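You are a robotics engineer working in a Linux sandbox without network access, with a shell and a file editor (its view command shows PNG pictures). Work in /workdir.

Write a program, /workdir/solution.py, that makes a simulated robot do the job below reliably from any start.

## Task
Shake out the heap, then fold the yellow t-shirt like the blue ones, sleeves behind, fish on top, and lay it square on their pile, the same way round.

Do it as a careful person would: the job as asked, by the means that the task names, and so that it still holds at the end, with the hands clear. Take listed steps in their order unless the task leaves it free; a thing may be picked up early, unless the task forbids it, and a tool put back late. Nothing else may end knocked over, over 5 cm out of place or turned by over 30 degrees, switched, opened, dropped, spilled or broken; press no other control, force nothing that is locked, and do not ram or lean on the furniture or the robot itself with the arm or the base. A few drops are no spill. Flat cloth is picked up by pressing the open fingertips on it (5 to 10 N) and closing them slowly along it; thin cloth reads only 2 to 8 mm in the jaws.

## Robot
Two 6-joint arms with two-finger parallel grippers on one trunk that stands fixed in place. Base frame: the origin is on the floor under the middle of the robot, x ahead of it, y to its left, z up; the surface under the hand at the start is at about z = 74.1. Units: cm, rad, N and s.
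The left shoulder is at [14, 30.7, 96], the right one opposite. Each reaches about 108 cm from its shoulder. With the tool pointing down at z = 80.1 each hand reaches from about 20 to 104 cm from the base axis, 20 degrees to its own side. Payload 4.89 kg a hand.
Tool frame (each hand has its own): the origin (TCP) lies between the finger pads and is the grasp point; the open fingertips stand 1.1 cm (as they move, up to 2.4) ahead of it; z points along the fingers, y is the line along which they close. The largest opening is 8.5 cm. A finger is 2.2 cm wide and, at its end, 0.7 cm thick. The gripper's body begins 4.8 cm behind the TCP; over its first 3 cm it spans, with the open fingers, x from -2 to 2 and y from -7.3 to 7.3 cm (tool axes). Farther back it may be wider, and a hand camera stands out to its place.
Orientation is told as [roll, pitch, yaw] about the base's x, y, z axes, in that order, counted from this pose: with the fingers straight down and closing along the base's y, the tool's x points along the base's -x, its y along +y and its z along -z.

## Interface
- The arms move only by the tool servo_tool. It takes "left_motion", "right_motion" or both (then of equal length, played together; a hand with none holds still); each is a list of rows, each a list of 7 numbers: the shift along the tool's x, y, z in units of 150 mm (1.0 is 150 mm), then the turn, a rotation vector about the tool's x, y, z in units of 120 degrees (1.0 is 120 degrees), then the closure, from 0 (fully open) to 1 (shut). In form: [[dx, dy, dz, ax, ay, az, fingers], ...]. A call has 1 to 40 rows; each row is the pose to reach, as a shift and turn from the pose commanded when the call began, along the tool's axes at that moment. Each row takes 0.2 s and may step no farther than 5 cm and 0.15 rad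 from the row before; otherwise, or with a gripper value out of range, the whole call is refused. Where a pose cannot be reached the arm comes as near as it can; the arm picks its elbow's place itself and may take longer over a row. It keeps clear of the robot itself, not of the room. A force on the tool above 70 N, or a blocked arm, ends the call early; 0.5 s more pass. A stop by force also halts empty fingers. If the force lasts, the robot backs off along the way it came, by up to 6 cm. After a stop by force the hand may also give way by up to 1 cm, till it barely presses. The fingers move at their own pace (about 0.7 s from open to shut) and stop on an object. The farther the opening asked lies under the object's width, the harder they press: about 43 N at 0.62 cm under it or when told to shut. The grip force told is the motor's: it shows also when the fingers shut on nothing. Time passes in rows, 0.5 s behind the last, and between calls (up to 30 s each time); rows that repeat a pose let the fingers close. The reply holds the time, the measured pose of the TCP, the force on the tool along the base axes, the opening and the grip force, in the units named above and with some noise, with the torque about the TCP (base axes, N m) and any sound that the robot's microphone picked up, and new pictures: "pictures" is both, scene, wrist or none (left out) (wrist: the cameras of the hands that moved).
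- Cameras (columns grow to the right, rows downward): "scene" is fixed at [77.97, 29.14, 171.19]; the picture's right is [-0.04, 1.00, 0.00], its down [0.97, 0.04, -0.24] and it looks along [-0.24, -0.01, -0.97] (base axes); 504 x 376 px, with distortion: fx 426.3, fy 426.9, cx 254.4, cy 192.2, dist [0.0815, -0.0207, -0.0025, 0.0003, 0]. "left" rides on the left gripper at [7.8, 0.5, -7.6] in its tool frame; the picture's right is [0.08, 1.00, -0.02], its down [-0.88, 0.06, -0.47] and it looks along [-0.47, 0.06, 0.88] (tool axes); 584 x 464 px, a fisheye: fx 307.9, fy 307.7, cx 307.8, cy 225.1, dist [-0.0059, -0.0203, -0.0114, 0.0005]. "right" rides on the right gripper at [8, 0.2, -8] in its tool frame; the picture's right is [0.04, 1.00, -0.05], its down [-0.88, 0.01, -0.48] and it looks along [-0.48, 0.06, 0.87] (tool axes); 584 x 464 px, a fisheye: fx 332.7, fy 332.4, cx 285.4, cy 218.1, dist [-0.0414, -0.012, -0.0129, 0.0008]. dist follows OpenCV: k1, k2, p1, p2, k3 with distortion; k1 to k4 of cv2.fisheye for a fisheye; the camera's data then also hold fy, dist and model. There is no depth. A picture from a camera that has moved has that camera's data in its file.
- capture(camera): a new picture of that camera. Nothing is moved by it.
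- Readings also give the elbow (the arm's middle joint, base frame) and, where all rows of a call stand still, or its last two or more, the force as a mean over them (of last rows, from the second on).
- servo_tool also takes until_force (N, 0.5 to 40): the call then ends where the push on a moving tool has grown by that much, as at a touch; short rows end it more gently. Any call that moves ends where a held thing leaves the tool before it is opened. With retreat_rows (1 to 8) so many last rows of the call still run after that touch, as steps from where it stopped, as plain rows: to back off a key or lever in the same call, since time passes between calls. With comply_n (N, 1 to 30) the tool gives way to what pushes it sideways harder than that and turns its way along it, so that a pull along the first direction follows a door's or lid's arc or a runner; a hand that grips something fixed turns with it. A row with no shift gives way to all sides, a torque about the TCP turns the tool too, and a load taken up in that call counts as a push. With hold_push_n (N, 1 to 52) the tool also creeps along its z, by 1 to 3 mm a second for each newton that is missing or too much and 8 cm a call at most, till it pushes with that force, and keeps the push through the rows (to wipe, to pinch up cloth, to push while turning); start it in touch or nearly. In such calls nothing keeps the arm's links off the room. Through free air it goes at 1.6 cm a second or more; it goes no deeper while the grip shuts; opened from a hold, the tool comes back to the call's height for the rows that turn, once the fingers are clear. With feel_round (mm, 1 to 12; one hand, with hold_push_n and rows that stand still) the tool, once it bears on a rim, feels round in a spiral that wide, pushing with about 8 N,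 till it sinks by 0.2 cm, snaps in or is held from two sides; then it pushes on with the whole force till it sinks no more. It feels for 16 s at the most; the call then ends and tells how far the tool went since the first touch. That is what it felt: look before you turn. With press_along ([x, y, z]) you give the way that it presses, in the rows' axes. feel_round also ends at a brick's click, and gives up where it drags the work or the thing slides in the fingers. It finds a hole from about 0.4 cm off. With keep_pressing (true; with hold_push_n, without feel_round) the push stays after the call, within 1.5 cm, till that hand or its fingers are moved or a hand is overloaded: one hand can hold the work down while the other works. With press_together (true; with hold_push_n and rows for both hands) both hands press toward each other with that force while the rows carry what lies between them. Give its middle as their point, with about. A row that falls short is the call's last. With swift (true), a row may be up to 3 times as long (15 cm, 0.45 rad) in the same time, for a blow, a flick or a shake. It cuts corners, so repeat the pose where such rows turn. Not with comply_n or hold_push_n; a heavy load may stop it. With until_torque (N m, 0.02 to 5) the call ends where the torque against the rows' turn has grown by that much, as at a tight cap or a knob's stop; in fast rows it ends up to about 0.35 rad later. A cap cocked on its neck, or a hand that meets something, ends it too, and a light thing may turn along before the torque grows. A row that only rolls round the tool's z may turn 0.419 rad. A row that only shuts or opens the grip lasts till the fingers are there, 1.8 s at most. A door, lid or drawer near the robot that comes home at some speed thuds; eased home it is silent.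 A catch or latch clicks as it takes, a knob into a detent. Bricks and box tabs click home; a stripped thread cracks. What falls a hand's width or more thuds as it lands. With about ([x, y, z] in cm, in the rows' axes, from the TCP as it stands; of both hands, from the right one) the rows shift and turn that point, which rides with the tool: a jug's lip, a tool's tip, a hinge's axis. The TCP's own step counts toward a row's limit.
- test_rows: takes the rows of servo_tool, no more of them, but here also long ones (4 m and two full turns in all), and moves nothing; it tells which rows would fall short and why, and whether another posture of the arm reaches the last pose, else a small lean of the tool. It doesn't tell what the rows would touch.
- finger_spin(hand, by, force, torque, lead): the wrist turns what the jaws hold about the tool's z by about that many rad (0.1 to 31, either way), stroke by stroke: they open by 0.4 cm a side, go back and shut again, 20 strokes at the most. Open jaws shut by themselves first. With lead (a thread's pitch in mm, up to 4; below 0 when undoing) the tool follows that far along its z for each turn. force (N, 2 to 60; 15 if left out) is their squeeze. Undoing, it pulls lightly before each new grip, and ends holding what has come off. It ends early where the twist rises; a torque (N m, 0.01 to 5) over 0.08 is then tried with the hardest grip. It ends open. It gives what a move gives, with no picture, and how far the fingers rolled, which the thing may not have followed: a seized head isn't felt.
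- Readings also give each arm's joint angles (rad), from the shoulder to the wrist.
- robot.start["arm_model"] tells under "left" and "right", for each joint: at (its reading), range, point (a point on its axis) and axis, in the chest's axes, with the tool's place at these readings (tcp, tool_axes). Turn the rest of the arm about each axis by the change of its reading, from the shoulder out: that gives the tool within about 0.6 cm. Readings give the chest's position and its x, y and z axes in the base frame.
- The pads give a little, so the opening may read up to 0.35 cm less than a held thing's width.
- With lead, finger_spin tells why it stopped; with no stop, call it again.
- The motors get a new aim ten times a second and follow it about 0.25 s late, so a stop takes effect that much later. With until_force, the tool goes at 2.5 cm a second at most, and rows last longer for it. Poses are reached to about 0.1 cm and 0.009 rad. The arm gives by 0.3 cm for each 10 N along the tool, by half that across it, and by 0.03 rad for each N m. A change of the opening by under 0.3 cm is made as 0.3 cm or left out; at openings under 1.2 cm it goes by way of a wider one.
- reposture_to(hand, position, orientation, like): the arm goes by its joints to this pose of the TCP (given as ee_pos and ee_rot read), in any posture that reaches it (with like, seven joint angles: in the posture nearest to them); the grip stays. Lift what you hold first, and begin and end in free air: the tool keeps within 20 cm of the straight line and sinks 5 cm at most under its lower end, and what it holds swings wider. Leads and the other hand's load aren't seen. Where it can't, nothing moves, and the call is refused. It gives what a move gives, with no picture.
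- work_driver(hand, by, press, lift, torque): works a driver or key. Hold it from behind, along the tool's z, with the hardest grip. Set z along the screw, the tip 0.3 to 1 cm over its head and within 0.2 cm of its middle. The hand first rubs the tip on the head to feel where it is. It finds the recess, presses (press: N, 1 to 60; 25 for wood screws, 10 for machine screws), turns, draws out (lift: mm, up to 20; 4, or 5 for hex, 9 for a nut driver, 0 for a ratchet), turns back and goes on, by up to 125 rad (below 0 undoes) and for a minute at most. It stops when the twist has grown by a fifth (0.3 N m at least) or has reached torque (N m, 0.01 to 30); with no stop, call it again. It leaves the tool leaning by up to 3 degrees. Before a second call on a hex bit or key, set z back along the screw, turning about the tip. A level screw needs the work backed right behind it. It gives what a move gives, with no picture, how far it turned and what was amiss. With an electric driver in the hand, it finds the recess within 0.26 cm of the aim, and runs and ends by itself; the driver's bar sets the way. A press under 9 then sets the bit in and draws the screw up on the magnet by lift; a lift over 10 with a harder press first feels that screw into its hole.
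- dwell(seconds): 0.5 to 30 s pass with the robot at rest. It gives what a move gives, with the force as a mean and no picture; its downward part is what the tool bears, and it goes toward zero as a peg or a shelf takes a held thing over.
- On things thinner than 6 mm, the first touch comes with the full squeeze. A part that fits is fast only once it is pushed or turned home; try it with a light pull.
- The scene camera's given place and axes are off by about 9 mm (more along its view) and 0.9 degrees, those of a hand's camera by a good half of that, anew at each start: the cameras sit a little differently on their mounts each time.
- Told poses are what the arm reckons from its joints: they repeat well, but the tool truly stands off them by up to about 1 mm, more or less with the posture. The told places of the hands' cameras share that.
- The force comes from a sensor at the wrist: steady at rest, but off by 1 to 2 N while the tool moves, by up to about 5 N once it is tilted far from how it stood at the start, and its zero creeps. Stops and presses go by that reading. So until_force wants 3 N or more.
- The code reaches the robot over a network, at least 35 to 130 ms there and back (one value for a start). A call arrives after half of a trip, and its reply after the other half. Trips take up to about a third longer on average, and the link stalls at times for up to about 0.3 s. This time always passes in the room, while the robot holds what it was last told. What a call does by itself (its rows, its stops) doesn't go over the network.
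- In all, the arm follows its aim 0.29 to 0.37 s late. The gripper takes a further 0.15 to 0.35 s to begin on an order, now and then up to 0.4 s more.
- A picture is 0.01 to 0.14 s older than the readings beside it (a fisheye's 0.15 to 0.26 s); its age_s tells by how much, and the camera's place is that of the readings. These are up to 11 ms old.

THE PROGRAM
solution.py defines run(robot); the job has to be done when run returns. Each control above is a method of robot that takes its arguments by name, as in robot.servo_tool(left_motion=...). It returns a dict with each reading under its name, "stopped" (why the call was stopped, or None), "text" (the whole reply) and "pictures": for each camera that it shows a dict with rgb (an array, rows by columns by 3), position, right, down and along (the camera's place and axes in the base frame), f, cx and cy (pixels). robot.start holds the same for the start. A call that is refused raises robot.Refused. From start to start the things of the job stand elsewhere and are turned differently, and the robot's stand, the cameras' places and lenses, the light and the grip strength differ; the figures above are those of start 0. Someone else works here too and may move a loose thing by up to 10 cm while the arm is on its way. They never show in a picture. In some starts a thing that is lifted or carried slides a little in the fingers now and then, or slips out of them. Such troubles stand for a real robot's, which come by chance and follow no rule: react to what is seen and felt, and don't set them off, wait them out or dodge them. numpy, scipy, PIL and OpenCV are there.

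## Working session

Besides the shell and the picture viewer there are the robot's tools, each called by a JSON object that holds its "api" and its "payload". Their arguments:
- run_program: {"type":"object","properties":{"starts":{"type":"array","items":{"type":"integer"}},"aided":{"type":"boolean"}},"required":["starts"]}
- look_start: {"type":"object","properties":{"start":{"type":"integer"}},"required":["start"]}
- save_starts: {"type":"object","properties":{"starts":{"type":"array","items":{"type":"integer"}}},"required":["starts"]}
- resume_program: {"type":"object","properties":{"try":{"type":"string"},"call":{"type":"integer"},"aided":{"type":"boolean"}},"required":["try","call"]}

Start 0 reads:
time: 0.0
left_ee_pos: [52.1, 58.26, 109.06]
left_ee_rot: [0.002, 0.0, 0.0]
left_ft_force: [0.0, 0.0, 0.0]
left_ft_torque: [0.0, 0.0, 0.0]
left_finger_gap: 8.51
left_finger_force: 0.2
left_joint angles: [-0.616, -0.044, 0.0, 1.747, 1.705, 1.573, -0.616]
left_elbow: [4.89, 40.3, 138.48]
right_ee_pos: [55.95, -3.08, 107.61]
right_ee_rot: [0.0, 0.0, 0.0]
right_ft_force: [0.0, 0.0, 0.0]
right_ft_torque: [0.0, 0.0, 0.0]
right_finger_gap: 8.51
right_finger_force: 0.0
right_joint angles: [0.449, 0.311, 0.0, 1.381, 1.689, 1.571, 0.449]
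right_elbow: [17.39, -35.7, 136.49]
chest position: [-0.0, -0.02, 96.0]
chest axes: [[1.0, 0.0, 0.0], [0.0, 1.0, 0.0], [0.0, 0.0, 1.0]]
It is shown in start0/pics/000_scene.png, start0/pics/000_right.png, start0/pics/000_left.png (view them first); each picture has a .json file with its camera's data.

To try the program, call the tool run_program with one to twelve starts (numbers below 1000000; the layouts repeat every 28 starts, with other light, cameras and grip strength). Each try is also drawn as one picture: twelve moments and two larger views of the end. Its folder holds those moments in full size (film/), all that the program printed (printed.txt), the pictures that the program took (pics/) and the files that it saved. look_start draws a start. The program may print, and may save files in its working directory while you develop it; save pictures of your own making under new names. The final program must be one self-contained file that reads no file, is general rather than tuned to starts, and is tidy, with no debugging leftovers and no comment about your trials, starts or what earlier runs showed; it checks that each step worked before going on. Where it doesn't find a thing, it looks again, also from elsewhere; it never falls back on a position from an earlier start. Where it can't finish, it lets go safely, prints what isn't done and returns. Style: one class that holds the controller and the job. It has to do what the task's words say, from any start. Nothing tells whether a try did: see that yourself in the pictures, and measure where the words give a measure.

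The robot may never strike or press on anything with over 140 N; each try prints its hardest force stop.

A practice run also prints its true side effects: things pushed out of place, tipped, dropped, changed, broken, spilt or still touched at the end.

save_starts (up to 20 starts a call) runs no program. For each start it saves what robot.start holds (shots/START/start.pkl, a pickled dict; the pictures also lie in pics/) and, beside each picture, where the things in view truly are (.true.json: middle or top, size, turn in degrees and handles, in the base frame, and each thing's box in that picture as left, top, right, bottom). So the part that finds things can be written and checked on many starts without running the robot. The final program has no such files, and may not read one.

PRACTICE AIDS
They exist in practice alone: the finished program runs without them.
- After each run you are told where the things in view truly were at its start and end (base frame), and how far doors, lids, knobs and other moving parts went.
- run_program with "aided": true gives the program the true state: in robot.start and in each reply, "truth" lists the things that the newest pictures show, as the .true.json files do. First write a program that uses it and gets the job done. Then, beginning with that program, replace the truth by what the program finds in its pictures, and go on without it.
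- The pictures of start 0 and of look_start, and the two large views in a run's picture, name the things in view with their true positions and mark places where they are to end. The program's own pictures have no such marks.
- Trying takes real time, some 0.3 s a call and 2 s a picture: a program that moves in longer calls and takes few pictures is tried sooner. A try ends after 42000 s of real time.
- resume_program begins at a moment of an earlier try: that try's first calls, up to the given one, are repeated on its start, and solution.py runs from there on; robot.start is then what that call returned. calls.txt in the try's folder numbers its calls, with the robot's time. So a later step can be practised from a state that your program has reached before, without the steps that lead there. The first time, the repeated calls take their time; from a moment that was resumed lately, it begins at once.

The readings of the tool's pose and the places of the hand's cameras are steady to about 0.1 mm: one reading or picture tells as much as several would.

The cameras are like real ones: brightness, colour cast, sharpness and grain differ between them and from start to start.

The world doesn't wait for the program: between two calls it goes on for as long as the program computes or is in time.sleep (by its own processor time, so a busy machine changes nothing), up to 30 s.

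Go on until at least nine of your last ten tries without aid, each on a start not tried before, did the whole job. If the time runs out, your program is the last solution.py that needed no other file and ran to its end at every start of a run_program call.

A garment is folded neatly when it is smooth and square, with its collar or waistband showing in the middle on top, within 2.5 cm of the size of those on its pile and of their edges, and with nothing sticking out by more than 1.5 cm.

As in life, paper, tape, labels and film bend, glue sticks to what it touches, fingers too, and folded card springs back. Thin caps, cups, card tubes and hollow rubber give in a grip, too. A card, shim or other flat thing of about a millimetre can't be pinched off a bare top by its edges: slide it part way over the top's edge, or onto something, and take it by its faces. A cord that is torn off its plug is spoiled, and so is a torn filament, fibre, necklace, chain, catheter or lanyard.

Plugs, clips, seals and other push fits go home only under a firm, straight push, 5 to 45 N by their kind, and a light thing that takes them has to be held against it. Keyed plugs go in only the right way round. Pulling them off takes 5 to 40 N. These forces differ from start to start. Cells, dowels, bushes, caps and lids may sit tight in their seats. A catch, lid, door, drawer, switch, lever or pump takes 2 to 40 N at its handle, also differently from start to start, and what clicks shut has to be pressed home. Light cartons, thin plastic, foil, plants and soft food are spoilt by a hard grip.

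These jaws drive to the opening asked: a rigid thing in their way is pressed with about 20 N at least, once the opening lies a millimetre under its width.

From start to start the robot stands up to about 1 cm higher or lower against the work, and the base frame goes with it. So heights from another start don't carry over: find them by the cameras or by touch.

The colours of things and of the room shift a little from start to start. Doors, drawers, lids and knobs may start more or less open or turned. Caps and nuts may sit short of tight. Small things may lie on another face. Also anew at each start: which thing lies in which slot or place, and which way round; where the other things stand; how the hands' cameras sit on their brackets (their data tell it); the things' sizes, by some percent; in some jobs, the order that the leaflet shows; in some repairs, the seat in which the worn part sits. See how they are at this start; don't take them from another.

```bash
cd /workdir; ls -laR . | head -50; cat start0/pics/*.json; nproc; free -g; python3 -V; pip list 2>/dev/null
```

```text
.:
total 16
drwxr-xr-x  4 agent agent 4096 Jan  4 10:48 .
drwxr-xr-x 22 root  root  4096 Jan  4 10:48 ..
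drwxr-xr-x  2 agent agent 4096 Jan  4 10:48 pics
drwxr-xr-x  3 agent agent 4096 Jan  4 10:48 start0

./pics:
total 8
drwxr-xr-x 2 agent agent 4096 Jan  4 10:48 .
drwxr-xr-x 4 agent agent 4096 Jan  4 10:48 ..

./start0:
total 12
drwxr-xr-x 3 agent agent 4096 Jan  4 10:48 .
drwxr-xr-x 4 agent agent 4096 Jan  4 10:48 ..
drwxr-xr-x 2 agent agent 4096 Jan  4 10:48 pics

./start0/pics:
total 1072
drwxr-xr-x 2 agent agent   4096 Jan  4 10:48 .
drwxr-xr-x 3 agent agent   4096 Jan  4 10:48 ..
-rw-r--r-- 1 agent agent    274 Jan  1  1970 000_left.json
-rw-r--r-- 1 agent agent 400650 Jan  1  1970 000_left.png
-rw-r--r-- 1 agent agent    273 Jan  1  1970 000_right.json
-rw-r--r-- 1 agent agent 394442 Jan  1  1970 000_right.png
-rw-r--r-- 1 agent agent    274 Jan  1  1970 000_scene.json
-rw-r--r-- 1 agent agent 274513 Jan  1  1970 000_scene.png
{"position": [44.31, 58.68, 116.68], "right": [-0.0813, 0.9964, 0.0238], "down": [0.8791, 0.0605, 0.4727], "along": [0.4696, 0.0594, -0.8809], "f": 307.9, "cx": 307.8, "cy": 225.1, "fy": 307.7, "dist": [-0.0059, -0.0203, -0.0114, 0.0005], "model": "fisheye", "age_s": 0.208}{"position": [47.94, -2.84, 115.64], "right": [-0.0373, 0.9982, 0.0462], "down": [0.8756, 0.0103, 0.4828], "along": [0.4814, 0.0585, -0.8745], "f": 332.7, "cx": 285.4, "cy": 218.1, "fy": 332.4, "dist": [-0.0414, -0.012, -0.0129, 0.0008], "model": "fisheye", "age_s": 0.221}{"position": [77.97, 29.14, 171.19], "right": [-0.0427, 0.9991, 0.0], "down": [0.969, 0.0414, -0.2436], "along": [-0.2433, -0.0104, -0.9699], "f": 426.3, "cx": 254.4, "cy": 192.2, "fy": 426.9, "dist": [0.0815, -0.0207, -0.0025, 0.0003, 0], "model": "radial", "age_s": 0.088}2
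               total        used        free      shared  buff/cache   available
Mem:               3           0           3           0           0           3
Swap:              0           0           0
Python 3.13.15
```

View /workdir/start0/pics/000_scene.png

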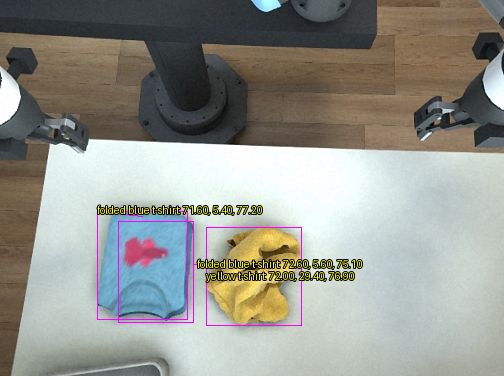

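View /workdir/start0/pics/000_right.png

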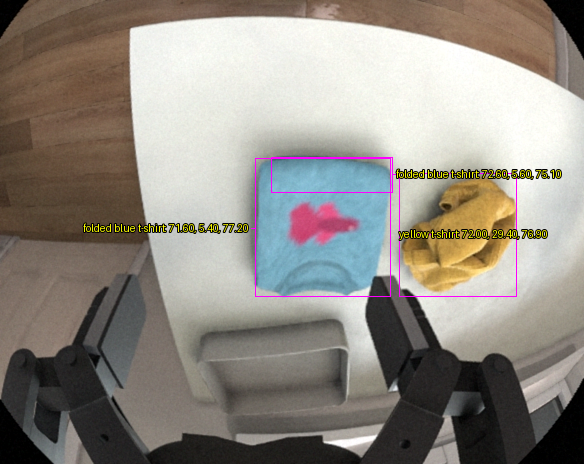

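View /workdir/start0/pics/000_left.png

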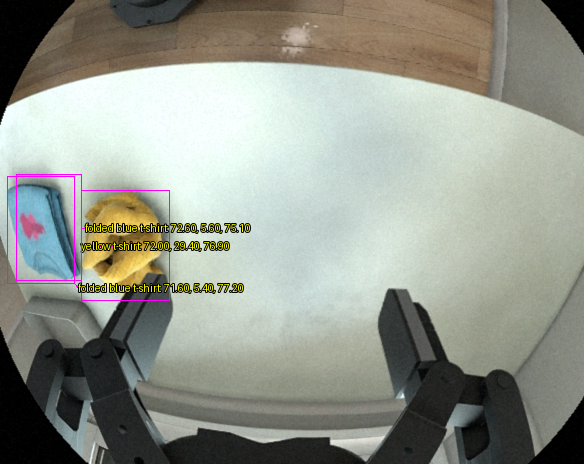

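{"api": "save_starts", "payload": {"starts": [0,1,2,3,4,5,6,7,8,9,10,11,12,13]}}

```text
shots/0: start.pkl, pics/000_scene.true.json, pics/000_right.true.json, pics/000_left.true.json
shots/1: start.pkl, pics/000_scene.true.json, pics/000_right.true.json, pics/000_left.true.json
shots/2: start.pkl, pics/000_scene.true.json, pics/000_right.true.json, pics/000_left.true.json
shots/3: start.pkl, pics/000_scene.true.json, pics/000_right.true.json, pics/000_left.true.json
shots/4: start.pkl, pics/000_scene.true.json, pics/000_right.true.json, pics/000_left.true.json
shots/5: start.pkl, pics/000_scene.true.json, pics/000_right.true.json, pics/000_left.true.json
shots/6: start.pkl, pics/000_scene.true.json, pics/000_right.true.json, pics/000_left.true.json
shots/7: start.pkl, pics/000_scene.true.json, pics/000_right.true.json, pics/000_left.true.json
shots/8: start.pkl, pics/000_scene.true.json, pics/000_right.true.json, pics/000_left.true.json
shots/9: start.pkl, pics/000_scene.true.json, pics/000_right.true.json, pics/000_left.true.json
shots/10: start.pkl, pics/000_scene.true.json, pics/000_right.true.json, pics/000_left.true.json
shots/11: start.pkl, pics/000_scene.true.json, pics/000_right.true.json, pics/000_left.true.json
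shots/12: start.pkl, pics/000_scene.true.json, pics/000_right.true.json, pics/000_left.true.json
shots/13: start.pkl, pics/000_scene.true.json, pics/000_right.true.json, pics/000_left.true.json
```

```bash
cd /workdir; python3 -c "
import numpy, scipy, PIL, cv2
print(numpy.__version__, scipy.__version__, PIL.__version__, cv2.__version__)"; python3 -c "import matplotlib"; python3 -c "import numba"; which gcc g++ cc clang; ls shots/0 shots/0/pics; python3 -c "help('modules')" 2>/dev/null | tail -80
```

```text
2.3.5 1.16.1 12.3.0 4.12.0
shots/0:
pics
start.pkl

shots/0/pics:
000_left.json
000_left.png
000_left.true.json
000_right.json
000_right.png
000_right.true.json
000_scene.json
000_scene.png
000_scene.true.json
__future__          _string             fileinput           resource
__hello__           _strptime           fnmatch             rlcompleter
__phello__          _struct             fractions           robot_link
_abc                _suggestions        fsspec              runpy
_aix_support        _symtable           ftplib              sched
_android_support    _sysconfig          functools           scipy
_apple_support      _sysconfigdata__linux_x86_64-linux-gnu gc                  secrets
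_ast                _testbuffer         genericpath         select
_asyncio            _testcapi           getopt              selectors
_bisect             _testclinic         getpass             shelve
_blake2             _testclinic_limited gettext             shlex
_bz2                _testexternalinspection glfw                shutil
_codecs             _testimportmultiple glob                signal
_codecs_cn          _testinternalcapi   graphlib            site
_codecs_hk          _testlimitedcapi    grp                 smtplib
_codecs_iso2022     _testmultiphase     gzip                socket
_codecs_jp          _testsinglephase    hashlib             socketserver
_codecs_kr          _thread             heapq               sqlite3
_codecs_tw          _threading_local    hmac                sre_compile
_collections        _tokenize           html                sre_constants
_collections_abc    _tracemalloc        http                sre_parse
_colorize           _typing             idlelib             ssl
_compat_pickle      _uuid               imaplib             stat
_compression        _warnings           importlib           statistics
_contextvars        _weakref            importlib_resources string
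_csv                _weakrefset         inspect             stringprep
_ctypes             _xxtestfuzz         io                  struct
_ctypes_test        _zoneinfo           ipaddress           subprocess
_curses             abc                 itertools           symtable
_curses_panel       absl                json                sys
_datetime           antigravity         keyword             sysconfig
_dbm                argparse            linecache           syslog
_decimal            array               locale              tabnanny
_elementtree        ast                 logging             tarfile
_functools          asyncio             lzma                tempfile
_gdbm               atexit              mailbox             termios
_hashlib            base64              marshal             test
_heapq              bdb                 math                textwrap
_imp                binascii            mimetypes           this
_interpchannels     bisect              mmap                threading
_interpqueues       builtins            modulefinder        time
_interpreters       bz2                 mujoco              timeit
_io                 cProfile            multiprocessing     tkinter
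_ios_support        calendar            netrc               token
_json               cmath               ntpath              tokenize
_locale             cmd                 nturl2path          tomllib
_lsprof             code                numbers             trace
_lzma               codecs              numpy               traceback
_markupbase         codeop              opcode              tracemalloc
_md5                collections         operator            tty
_multibytecodec     colorsys            optparse            turtle
_multiprocessing    compileall          os                  turtledemo
_opcode             concurrent          pathlib             types
_opcode_metadata    configparser        pdb                 typing
_operator           contextlib          pickle              typing_extensions
_osx_support        contextvars         pickletools         unicodedata
_pickle             copy                pkgutil             unittest
_posixshmem         copyreg             platform            urllib
_posixsubprocess    csv                 plistlib            uuid
_py_abc             ctypes              poplib              venv
_pydatetime         curses              posix               warnings
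_pydecimal          cv2                 posixpath           wave
_pyio               dataclasses         pprint              weakref
_pylong             datetime            profile             webbrowser
_pyrepl             dbm                 pstats              wsgiref
_queue              decimal             pty                 xml
_random             difflib             pwd                 xmlrpc
_sha1               dis                 py_compile          xxlimited
_sha2               doctest             pyclbr              xxlimited_35
_sha3               email               pydoc               xxsubtype
_signal             encodings           pydoc_data          zipapp
_sitebuiltins       ensurepip           pyexpat             zipfile
_socket             enum                queue               zipimport
_sqlite3            errno               quopri              zipp
_sre                etils               random              zlib
_ssl                faulthandler        re                  zoneinfo

Enter any module name to get more help.  Or, type "modules spam" to search
for modules whose name or summary contain the string "spam".
Traceback (most recent call last):
  File "<string>", line 1, in <module>
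    import matplotlib
ModuleNotFoundError: No module named 'matplotlib'
Traceback (most recent call last):
  File "<string>", line 1, in <module>
    import numba
ModuleNotFoundError: No module named 'numba'
which: no gcc in (/usr/local/sbin:/usr/local/bin:/usr/sbin:/usr/bin:/sbin:/bin)
which: no g++ in (/usr/local/sbin:/usr/local/bin:/usr/sbin:/usr/bin:/sbin:/bin)
which: no cc in (/usr/local/sbin:/usr/local/bin:/usr/sbin:/usr/bin:/sbin:/bin)
which: no clang in (/usr/local/sbin:/usr/local/bin:/usr/sbin:/usr/bin:/sbin:/bin)
```

{"api": "save_starts", "payload": {"starts": [14,15,16,17,18,19,20,21,22,23,24,25,26,27]}}

```text
shots/14: start.pkl, pics/000_scene.true.json, pics/000_right.true.json, pics/000_left.true.json
shots/15: start.pkl, pics/000_scene.true.json, pics/000_right.true.json, pics/000_left.true.json
shots/16: start.pkl, pics/000_scene.true.json, pics/000_right.true.json, pics/000_left.true.json
shots/17: start.pkl, pics/000_scene.true.json, pics/000_right.true.json, pics/000_left.true.json
shots/18: start.pkl, pics/000_scene.true.json, pics/000_right.true.json, pics/000_left.true.json
shots/19: start.pkl, pics/000_scene.true.json, pics/000_right.true.json, pics/000_left.true.json
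shots/20: start.pkl, pics/000_scene.true.json, pics/000_right.true.json, pics/000_left.true.json
shots/21: start.pkl, pics/000_scene.true.json, pics/000_right.true.json, pics/000_left.true.json
shots/22: start.pkl, pics/000_scene.true.json, pics/000_right.true.json, pics/000_left.true.json
shots/23: start.pkl, pics/000_scene.true.json, pics/000_right.true.json, pics/000_left.true.json
shots/24: start.pkl, pics/000_scene.true.json, pics/000_right.true.json, pics/000_left.true.json
shots/25: start.pkl, pics/000_scene.true.json, pics/000_right.true.json, pics/000_left.true.json
shots/26: start.pkl, pics/000_scene.true.json, pics/000_right.true.json, pics/000_left.true.json
shots/27: start.pkl, pics/000_scene.true.json, pics/000_right.true.json, pics/000_left.true.json
```

```bash
cd /workdir; cat shots/0/pics/000_scene.true.json; echo; python3 -c "
import pickle
d=pickle.load(open('shots/0/start.pkl','rb'))
for k,v in d.items():
    if k=='pictures':
        for c,p in v.items(): print(c,{a:(b if a!='rgb' else b.shape) for a,b in p.items()})
    else: print(k,repr(v))
"
```

```text
{"time_s": 0.0, "things": [{"name": "yellow t-shirt", "centre": [72.0, 29.4, 76.9], "corners": [[64.9, 23.7, 75.9], [76.8, 19.5, 76.9], [81.9, 36.1, 74.5], [66.2, 38.3, 78.1]], "top_z": 84.1, "own_corners": [[82.2, 30.1, 74.3], [78.3, 23.7, 74.3], [75.3, 19.5, 75.5], [69.3, 35.0, 74.2]], "lies_open": 0.21, "neck": [68.4, 25.2, 76.1], "box": [206, 227, 301, 325]}, {"name": "folded blue t-shirt", "centre": [71.6, 5.4, 77.2], "size": [18.9, 22.9, 2.1], "yaw": -90.0, "tilt": 0, "foot_top_z": [76.2, 78.3], "box": [97, 211, 187, 319]}, {"name": "folded blue t-shirt", "centre": [72.6, 5.6, 75.1], "size": [18.9, 22.9, 2.1], "yaw": -93.0, "tilt": 0, "foot_top_z": [73.9, 76.4], "box": [118, 221, 193, 322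]}]}
stopped None
text 'time: 0.0\nleft_ee_pos: [52.1, 58.26, 109.06]\nleft_ee_rot: [0.002, 0.0, 0.0]\nleft_ft_force: [0.0, 0.0, 0.0]\nleft_ft_torque: [0.0, 0.0, 0.0]\nleft_finger_gap: 8.51\nleft_finger_force: 0.2\nleft_joint angles: [-0.616, -0.044, 0.0, 1.747, 1.705, 1.573, -0.616]\nleft_elbow: [4.89, 40.3, 138.48]\nright_ee_pos: [55.95, -3.08, 107.61]\nright_ee_rot: [0.0, 0.0, 0.0]\nright_ft_force: [0.0, 0.0, 0.0]\nright_ft_torque: [0.0, 0.0, 0.0]\nright_finger_gap: 8.51\nright_finger_force: 0.0\nright_joint angles: [0.449, 0.311, 0.0, 1.381, 1.689, 1.571, 0.449]\nright_elbow: [17.39, -35.7, 136.49]\nchest position: [-0.0, -0.02, 96.0]\nchest axes: [[1.0, 0.0, 0.0], [0.0, 1.0, 0.0], [0.0, 0.0, 1.0]]'
time 0.0
left_ee_pos [52.1, 58.26, 109.06]
left_ee_rot [0.002, 0.0, 0.0]
left_ft_force [0.0, 0.0, 0.0]
left_ft_torque [0.0, 0.0, 0.0]
left_finger_gap 8.51
left_finger_force 0.2
left_joint angles [-0.616, -0.044, 0.0, 1.747, 1.705, 1.573, -0.616]
left_elbow [4.89, 40.3, 138.48]
right_ee_pos [55.95, -3.08, 107.61]
right_ee_rot [0.0, 0.0, 0.0]
right_ft_force [0.0, 0.0, 0.0]
right_ft_torque [0.0, 0.0, 0.0]
right_finger_gap 8.51
right_finger_force 0.0
right_joint angles [0.449, 0.311, 0.0, 1.381, 1.689, 1.571, 0.449]
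right_elbow [17.39, -35.7, 136.49]
chest position [-0.0, -0.02, 96.0]
chest axes [[1.0, 0.0, 0.0], [0.0, 1.0, 0.0], [0.0, 0.0, 1.0]]
scene {'position': array([ 77.97,  29.14, 171.19]), 'right': array([-0.0427,  0.9991,  0.    ]), 'down': array([ 0.969 ,  0.0414, -0.2436]), 'along': array([-0.2433, -0.0104, -0.9699]), 'f': 426.3, 'cx': 254.4, 'cy': 192.2, 'fy': 426.9, 'dist': array([ 0.0815, -0.0207, -0.0025,  0.0003,  0.    ]), 'model': 'radial', 'age_s': 0.088, 'rgb': (376, 504, 3)}
right {'position': array([ 47.94,  -2.84, 115.64]), 'right': array([-0.0373,  0.9982,  0.0462]), 'down': array([0.8756, 0.0103, 0.4828]), 'along': array([ 0.4814,  0.0585, -0.8745]), 'f': 332.7, 'cx': 285.4, 'cy': 218.1, 'fy': 332.4, 'dist': array([-0.0414, -0.012 , -0.0129,  0.0008]), 'model': 'fisheye', 'age_s': 0.221, 'rgb': (464, 584, 3)}
left {'position': array([ 44.31,  58.68, 116.68]), 'right': array([-0.0813,  0.9964,  0.0238]), 'down': array([0.8791, 0.0605, 0.4727]), 'along': array([ 0.4696,  0.0594, -0.8809]), 'f': 307.9, 'cx': 307.8, 'cy': 225.1, 'fy': 307.7, 'dist': array([-0.0059, -0.0203, -0.0114,  0.0005]), 'model': 'fisheye', 'age_s': 0.208, 'rgb': (464, 584, 3)}
arm_model {'left': {'at': [-0.6161, -0.04416, 0.0, 1.74795, 1.70536, 1.57202, -0.61662], 'range': [[-2.96706, 2.96706], [-1.65806, 1.95477], [0.0, 0.0], [0.03491, 2.86234], [-1.15192, 4.76475], [-2.96706, 2.96706], [-3.05433, 3.05433]], 'point': [[6.0, 42.0, 0.0], [13.97, 30.74, 0.0], [13.97, 30.74, 0.0], [4.87, 40.34, 42.46], [36.59, 62.79, 37.26], [43.92, 52.43, 37.26], [52.09, 58.23, 27.28]], 'axis': [[0.0, 0.0, -1.0], [-0.5778, 0.8162, 0.0], [0.0, 0.0, 0.0], [-0.5778, 0.8162, 0.0], [0.5778, -0.8162, 0.0], [0.8162, 0.5778, 0.0017], [-0.0006, -0.002, 1.0]], 'slides': [False, False, False, False, False, False, False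], 'tcp': [52.1, 58.25, 13.07], 'tool_axes': [[-1.0, 0.0005, -0.0006], [0.0005, 1.0, 0.002], [0.0006, 0.002, -1.0]]}, 'right': {'at': [0.44872, 0.30997, 0.0, 1.37986, 1.69, 1.5708, 0.44855], 'range': [[-2.96706, 2.96706], [-1.65806, 1.95477], [0.0, 0.0], [0.03491, 2.86234], [-1.15192, 4.76475], [-2.96706, 2.96706], [-3.05433, 3.05433]], 'point': [[6.0, -42.0, 0.0], [0.01, -29.57, 0.0], [0.01, -29.57, 0.0], [17.38, -35.75, 40.47], [52.45, -18.86, 35.82], [46.94, -7.42, 35.82], [55.95, -3.08, 25.83]], 'axis': [[0.0, 0.0, 1.0], [-0.4338, 0.901, 0.0], [0.0, 0.0, 0.0], [-0.4338, 0.901, 0.0], [0.4338, -0.901, 0.0], [-0.901, -0.4338, -0.0003], [0.0003, 0.0001, -1.0]], 'slides': [False, False, False, False, False, False, False], 'tcp': [55.95, -3.08, 11.62], 'tool_axes': [[-1.0, -0.0001, -0.0003], [-0.0001, 1.0, 0.0001], [0.0003, 0.0001, -1.0]]}}
```

```bash
cd /workdir; mkdir -p dev v; cat > dev/ov.py <<'E'
import pickle,json,numpy as np,cv2
ims=[]
for s in range(28):
    d=pickle.load(open(f'shots/{s}/start.pkl','rb'))
    t=json.load(open(f'shots/{s}/pics/000_scene.true.json'))
    p=d['pictures']['scene']
    print(s,'cam',p['position'],p['along'],p['f'],p['rgb'].shape,'L',d['left_ee_pos'],'R',d['right_ee_pos'])
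    for th in t['things']:
        print('    ',th['name'],th['centre'],th.get('size'),th.get('yaw'),th.get('foot_top_z'),th.get('top_z'),th.get('lies_open'))
    im=cv2.resize(p['rgb'][:,:,::-1],(480,360)).copy()
    cv2.putText(im,str(s),(5,25),0,1,(0,0,255),2)
    ims.append(im)
ims+= [ims[0]*0]*4
for k in range(2):
    cv2.imwrite(f'v/ov{k}.png',np.vstack([np.hstack(ims[16*k+4*r:16*k+4*r+4]) for r in range(4 if k==0 else 3)]))
E
python3 dev/ov.py
```

```text
0 cam [ 77.97  29.14 171.19] [-0.2433 -0.0104 -0.9699] 426.3 (376, 504, 3) L [52.1, 58.26, 109.06] R [55.95, -3.08, 107.61]
     yellow t-shirt [72.0, 29.4, 76.9] None None None 84.1 0.21
     folded blue t-shirt [71.6, 5.4, 77.2] [18.9, 22.9, 2.1] -90.0 [76.2, 78.3] None None
     folded blue t-shirt [72.6, 5.6, 75.1] [18.9, 22.9, 2.1] -93.0 [73.9, 76.4] None None
1 cam [ 76.64  19.38 167.91] [-0.3474  0.1183 -0.9302] 513.1 (376, 504, 3) L [42.26, 60.97, 104.19] R [56.01, 1.54, 106.06]
     yellow t-shirt [70.8, 39.5, 75.8] None None None 81.2 0.21
     folded blue t-shirt [58.2, 0.9, 76.2] [18.9, 22.9, 2.1] -101.0 [75.2, 77.3] None None
     folded blue t-shirt [59.2, 0.6, 74.1] [18.9, 22.9, 2.1] -104.0 [72.9, 75.4] None None
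2 cam [ 82.62  19.48 162.63] [-0.3094 -0.05   -0.9496] 508.0 (376, 504, 3) L [62.96, 37.27, 107.94] R [55.61, -7.17, 109.31]
     yellow t-shirt [75.1, 14.9, 77.4] None None None 86.0 0.2
     folded blue t-shirt [62.3, -20.4, 77.1] [18.9, 22.9, 2.1] -114.0 [76.1, 78.2] None None
     folded blue t-shirt [63.2, -20.8, 75.0] [18.9, 22.9, 2.1] -116.0 [73.8, 76.3] None None
3 cam [ 82.97  15.08 161.72] [-0.4361  0.133  -0.89  ] 513.1 (376, 504, 3) L [41.01, 48.3, 104.64] R [56.02, 1.51, 108.37]
     yellow t-shirt [69.4, 39.6, 76.4] None None None 85.3 0.21
     folded blue t-shirt [63.0, 10.6, 76.3] [18.9, 22.9, 2.1] -108.0 [75.3, 77.4] None None
     folded blue t-shirt [63.9, 11.2, 74.2] [18.9, 22.9, 2.1] -111.0 [73.0, 75.5] None None
4 cam [ 88.46  30.55 164.34] [-0.4012 -0.0124 -0.9159] 513.1 (376, 504, 3) L [46.14, 56.01, 106.75] R [55.96, 2.97, 103.56]
     yellow t-shirt [70.5, 37.9, 77.6] None None None 86.2 0.19
     folded blue t-shirt [70.6, -1.6, 77.7] [18.9, 22.9, 2.1] -88.0 [76.6, 78.7] None None
     folded blue t-shirt [71.6, -1.4, 75.5] [18.9, 22.9, 2.1] -91.0 [74.3, 76.8] None None
5 cam [ 32.11  23.66 165.3 ] [ 0.3617  0.0028 -0.9323] 508.0 (376, 504, 3) L [42.22, 61.7, 101.13] R [55.85, 4.79, 105.32]
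     yellow t-shirt [64.8, 42.2, 77.1] None None None 85.0 0.18
     folded blue t-shirt [60.8, 12.6, 76.9] [18.9, 22.9, 2.1] -75.0 [75.8, 77.9] None None
     folded blue t-shirt [61.8, 13.6, 74.7] [18.9, 22.9, 2.1] -78.0 [73.5, 76.0] None None
6 cam [ 78.98  14.43 166.35] [-0.3627  0.1723 -0.9158] 508.0 (376, 504, 3) L [45.58, 46.23, 110.68] R [56.0, 1.2, 105.53]
     yellow t-shirt [74.4, 38.0, 77.9] None None None 84.1 0.19
     folded blue t-shirt [63.9, 3.6, 77.9] [18.9, 22.9, 2.1] -105.0 [76.9, 78.9] None None
     folded blue t-shirt [64.8, 3.3, 75.8] [18.9, 22.9, 2.1] -107.0 [74.5, 77.0] None None
7 cam [ 89.19  33.85 166.16] [-0.3332 -0.0654 -0.9406] 508.0 (376, 504, 3) L [56.7, 52.32, 105.32] R [55.96, -2.44, 100.94]
     yellow t-shirt [80.9, 24.4, 77.0] None None None 83.0 0.21
     folded blue t-shirt [71.8, -11.5, 77.4] [18.9, 22.9, 2.1] -109.0 [76.4, 78.4] None None
     folded blue t-shirt [72.7, -12.0, 75.3] [18.9, 22.9, 2.1] -112.0 [74.0, 76.5] None None
8 cam [ 83.37  20.87 162.5 ] [-0.3369  0.0331 -0.9409] 513.1 (376, 504, 3) L [48.31, 49.71, 101.87] R [56.11, 0.58, 103.53]
     yellow t-shirt [73.2, 27.6, 76.6] None None None 83.1 0.2
     folded blue t-shirt [67.0, -2.4, 76.7] [18.9, 22.9, 2.1] -76.0 [75.7, 77.8] None None
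     folded blue t-shirt [68.0, -1.3, 74.6] [18.9, 22.9, 2.1] -79.0 [73.4, 75.8] None None
9 cam [ 64.16  19.44 169.72] [-0.0346  0.0166 -0.9993] 528.6 (376, 504, 3) L [47.92, 41.29, 110.43] R [55.65, -6.86, 109.4]
     yellow t-shirt [73.7, 24.2, 77.7] None None None 84.1 0.2
     folded blue t-shirt [68.5, -13.4, 78.1] [18.9, 22.9, 2.1] -70.0 [77.1, 79.1] None None
     folded blue t-shirt [69.3, -12.9, 76.0] [18.9, 22.9, 2.1] -73.0 [74.7, 77.2] None None
10 cam [ 65.9   24.51 166.77] [-0.0262 -0.1782 -0.9836] 508.0 (376, 504, 3) L [58.82, 43.42, 109.45] R [55.99, -2.29, 107.36]
     yellow t-shirt [77.4, 26.9, 76.2] None None None 82.8 0.17
     folded blue t-shirt [68.3, -2.5, 76.2] [18.9, 22.9, 2.1] -127.0 [75.2, 77.3] None None
     folded blue t-shirt [69.3, -2.3, 74.1] [18.9, 22.9, 2.1] -130.0 [72.9, 75.3] None None
11 cam [ 77.64  31.37 163.89] [-0.3285 -0.0095 -0.9444] 514.4 (376, 504, 3) L [51.25, 54.92, 109.37] R [55.8, 5.41, 105.63]
     yellow t-shirt [66.0, 38.8, 77.6] None None None 85.5 0.18
     folded blue t-shirt [67.6, 5.8, 77.3] [18.9, 22.9, 2.1] -111.0 [76.3, 78.4] None None
     folded blue t-shirt [68.4, 6.3, 75.2] [18.9, 22.9, 2.1] -114.0 [74.0, 76.5] None None
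12 cam [ 55.4   30.97 171.26] [ 0.0777 -0.1468 -0.9861] 518.2 (376, 504, 3) L [50.29, 53.01, 104.61] R [47.4, 1.37, 111.06]
     yellow t-shirt [71.7, 40.8, 77.4] None None None 87.3 0.19
     folded blue t-shirt [59.4, 8.7, 76.9] [18.9, 22.9, 2.1] -112.0 [75.8, 77.9] None None
     folded blue t-shirt [60.3, 9.1, 74.8] [18.9, 22.9, 2.1] -114.0 [73.5, 76.0] None None
13 cam [101.18  20.04 198.71] [-0.2995  0.0089 -0.9541] 503.0 (376, 504, 3) L [61.55, 49.16, 99.97] R [55.65, -6.92, 100.55]
     yellow t-shirt [81.2, 30.9, 76.9] None None None 84.7 0.18
     folded blue t-shirt [67.5, -4.3, 76.6] [18.9, 22.9, 2.1] -121.0 [75.6, 77.6] None None
     folded blue t-shirt [68.5, -4.0, 74.5] [18.9, 22.9, 2.1] -123.0 [73.2, 75.7] None None
14 cam [ 69.    24.4  166.45] [-0.3362  0.0713 -0.9391] 513.1 (376, 504, 3) L [34.96, 43.82, 111.79] R [47.0, 6.31, 111.26]
     yellow t-shirt [64.2, 46.2, 77.9] None None None 85.0 0.17
     folded blue t-shirt [59.1, 7.5, 78.0] [18.9, 22.9, 2.1] -92.0 [76.9, 79.0] None None
     folded blue t-shirt [60.1, 7.3, 75.8] [18.9, 22.9, 2.1] -94.0 [74.6, 77.1] None None
15 cam [ 93.63  30.   192.31] [-0.3895 -0.0185 -0.9208] 498.0 (376, 504, 3) L [42.97, 52.12, 105.74] R [55.86, 4.54, 104.94]
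     yellow t-shirt [64.0, 32.8, 76.9] None None None 84.7 0.18
     folded blue t-shirt [60.6, -2.5, 76.6] [18.9, 22.9, 2.1] -94.0 [75.6, 77.6] None None
     folded blue t-shirt [61.6, -2.4, 74.5] [18.9, 22.9, 2.1] -97.0 [73.2, 75.7] None None
16 cam [ 48.06  23.94 168.71] [ 0.1932 -0.1769 -0.9651] 503.0 (376, 504, 3) L [43.2, 41.05, 106.51] R [55.37, -8.85, 109.14]
     yellow t-shirt [73.2, 24.4, 77.6] None None None 84.5 0.21
     folded blue t-shirt [71.7, -8.8, 77.9] [18.9, 22.9, 2.1] -112.0 [76.8, 78.9] None None
     folded blue t-shirt [72.7, -9.1, 75.8] [18.9, 22.9, 2.1] -114.0 [74.5, 77.0] None None
17 cam [ 74.26  14.86 165.69] [-0.3401  0.188  -0.9214] 508.0 (376, 504, 3) L [47.14, 58.74, 103.51] R [56.01, 2.66, 107.57]
     yellow t-shirt [65.5, 36.6, 78.2] None None None 84.5 0.18
     folded blue t-shirt [71.4, -1.1, 78.1] [18.9, 22.9, 2.1] -109.0 [77.0, 79.1] None None
     folded blue t-shirt [72.2, -0.6, 76.0] [18.9, 22.9, 2.1] -112.0 [74.7, 77.2] None None
18 cam [ 76.3   11.35 167.18] [-0.3007  0.091  -0.9494] 513.1 (376, 504, 3) L [45.86, 42.78, 108.86] R [55.88, -4.46, 102.72]
     yellow t-shirt [75.4, 28.0, 77.2] None None None 85.9 0.21
     folded blue t-shirt [75.7, -1.3, 77.0] [18.9, 22.9, 2.1] -62.0 [75.9, 78.0] None None
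     folded blue t-shirt [76.3, -0.8, 74.8] [18.9, 22.9, 2.1] -65.0 [73.6, 76.1] None None
19 cam [ 85.96  28.17 161.76] [-0.3478 -0.0274 -0.9372] 498.0 (376, 504, 3) L [45.47, 51.5, 103.65] R [56.01, -0.91, 102.31]
     yellow t-shirt [73.1, 38.0, 76.5] None None None 82.3 0.24
     folded blue t-shirt [59.6, 9.1, 77.3] [18.9, 22.9, 2.1] -98.0 [76.3, 78.3] None None
     folded blue t-shirt [60.7, 9.4, 75.2] [18.9, 22.9, 2.1] -100.0 [73.9, 76.4] None None
20 cam [ 60.18  34.95 166.67] [-0.1509  0.0553 -0.987 ] 518.2 (376, 504, 3) L [42.59, 47.67, 110.62] R [55.74, 5.5, 106.21]
     yellow t-shirt [65.7, 43.0, 77.1] None None None 85.3 0.22
     folded blue t-shirt [62.6, 12.9, 77.2] [18.9, 22.9, 2.1] -109.0 [76.2, 78.3] None None
     folded blue t-shirt [63.5, 13.3, 75.1] [18.9, 22.9, 2.1] -111.0 [73.9, 76.3] None None
21 cam [ 76.73  32.85 164.34] [-0.2146 -0.0089 -0.9767] 503.0 (376, 504, 3) L [48.85, 56.97, 100.53] R [55.56, 7.53, 103.45]
     yellow t-shirt [74.1, 36.5, 76.3] None None None 83.3 0.2
     folded blue t-shirt [62.0, 11.3, 76.2] [18.9, 22.9, 2.1] -116.0 [75.2, 77.3] None None
     folded blue t-shirt [63.0, 11.6, 74.1] [18.9, 22.9, 2.1] -118.0 [72.9, 75.3] None None
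22 cam [ 87.81  12.65 161.91] [-0.3643 -0.0068 -0.9313] 518.2 (376, 504, 3) L [51.09, 35.38, 106.45] R [55.15, -10.11, 111.26]
     yellow t-shirt [75.4, 11.9, 78.0] None None None 83.9 0.18
     folded blue t-shirt [65.3, -12.3, 78.1] [18.9, 22.9, 2.1] -108.0 [77.0, 79.1] None None
     folded blue t-shirt [66.3, -12.6, 75.9] [18.9, 22.9, 2.1] -111.0 [74.7, 77.2] None None
23 cam [ 34.8   32.05 160.06] [ 0.4376  0.0032 -0.8992] 518.2 (376, 504, 3) L [55.6, 56.05, 103.23] R [55.52, 7.8, 101.33]
     yellow t-shirt [71.5, 36.1, 78.1] None None None 85.9 0.18
     folded blue t-shirt [69.5, -5.1, 77.8] [18.9, 22.9, 2.1] -87.0 [76.8, 78.8] None None
     folded blue t-shirt [70.5, -4.7, 75.7] [18.9, 22.9, 2.1] -90.0 [74.4, 76.9] None None
24 cam [ 67.64  16.71 170.73] [-0.3174  0.1805 -0.931 ] 515.8 (376, 504, 3) L [37.0, 57.39, 104.88] R [47.36, 0.73, 111.55]
     yellow t-shirt [69.3, 42.7, 77.8] None None None 85.7 0.16
     folded blue t-shirt [60.7, 5.6, 77.3] [18.9, 22.9, 2.1] -96.0 [76.3, 78.4] None None
     folded blue t-shirt [61.7, 5.4, 75.2] [18.9, 22.9, 2.1] -98.0 [74.0, 76.4] None None
25 cam [ 52.04  36.73 170.97] [ 0.151  -0.2675 -0.9516] 503.0 (376, 504, 3) L [49.07, 57.14, 110.59] R [56.03, 1.38, 106.17]
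     yellow t-shirt [70.0, 29.9, 78.7] None None None 87.0 0.18
     folded blue t-shirt [66.1, -0.8, 78.0] [18.9, 22.9, 2.1] -111.0 [76.9, 79.0] None None
     folded blue t-shirt [66.9, -0.4, 75.9] [18.9, 22.9, 2.1] -114.0 [74.6, 77.1] None None
26 cam [ 81.45  36.9  166.48] [-0.2908 -0.072  -0.9541] 507.8 (376, 504, 3) L [39.98, 50.89, 106.9] R [56.03, 1.92, 103.42]
     yellow t-shirt [73.5, 36.1, 78.1] None None None 84.6 0.19
     folded blue t-shirt [65.6, 11.2, 77.8] [18.9, 22.9, 2.1] -79.0 [76.8, 78.8] None None
     folded blue t-shirt [66.7, 12.3, 75.7] [18.9, 22.9, 2.1] -82.0 [74.4, 76.9] None None
27 cam [ 67.83  37.68 167.84] [-0.2651 -0.0688 -0.9618] 458.8 (376, 504, 3) L [43.88, 57.92, 110.36] R [47.22, 3.9, 109.6]
     yellow t-shirt [58.8, 43.0, 77.9] None None None 83.1 0.17
     folded blue t-shirt [58.9, 13.4, 77.8] [18.9, 22.9, 2.1] -111.0 [76.8, 78.8] None None
     folded blue t-shirt [59.6, 13.8, 75.7] [18.9, 22.9, 2.1] -113.0 [74.4, 76.9] None None
```

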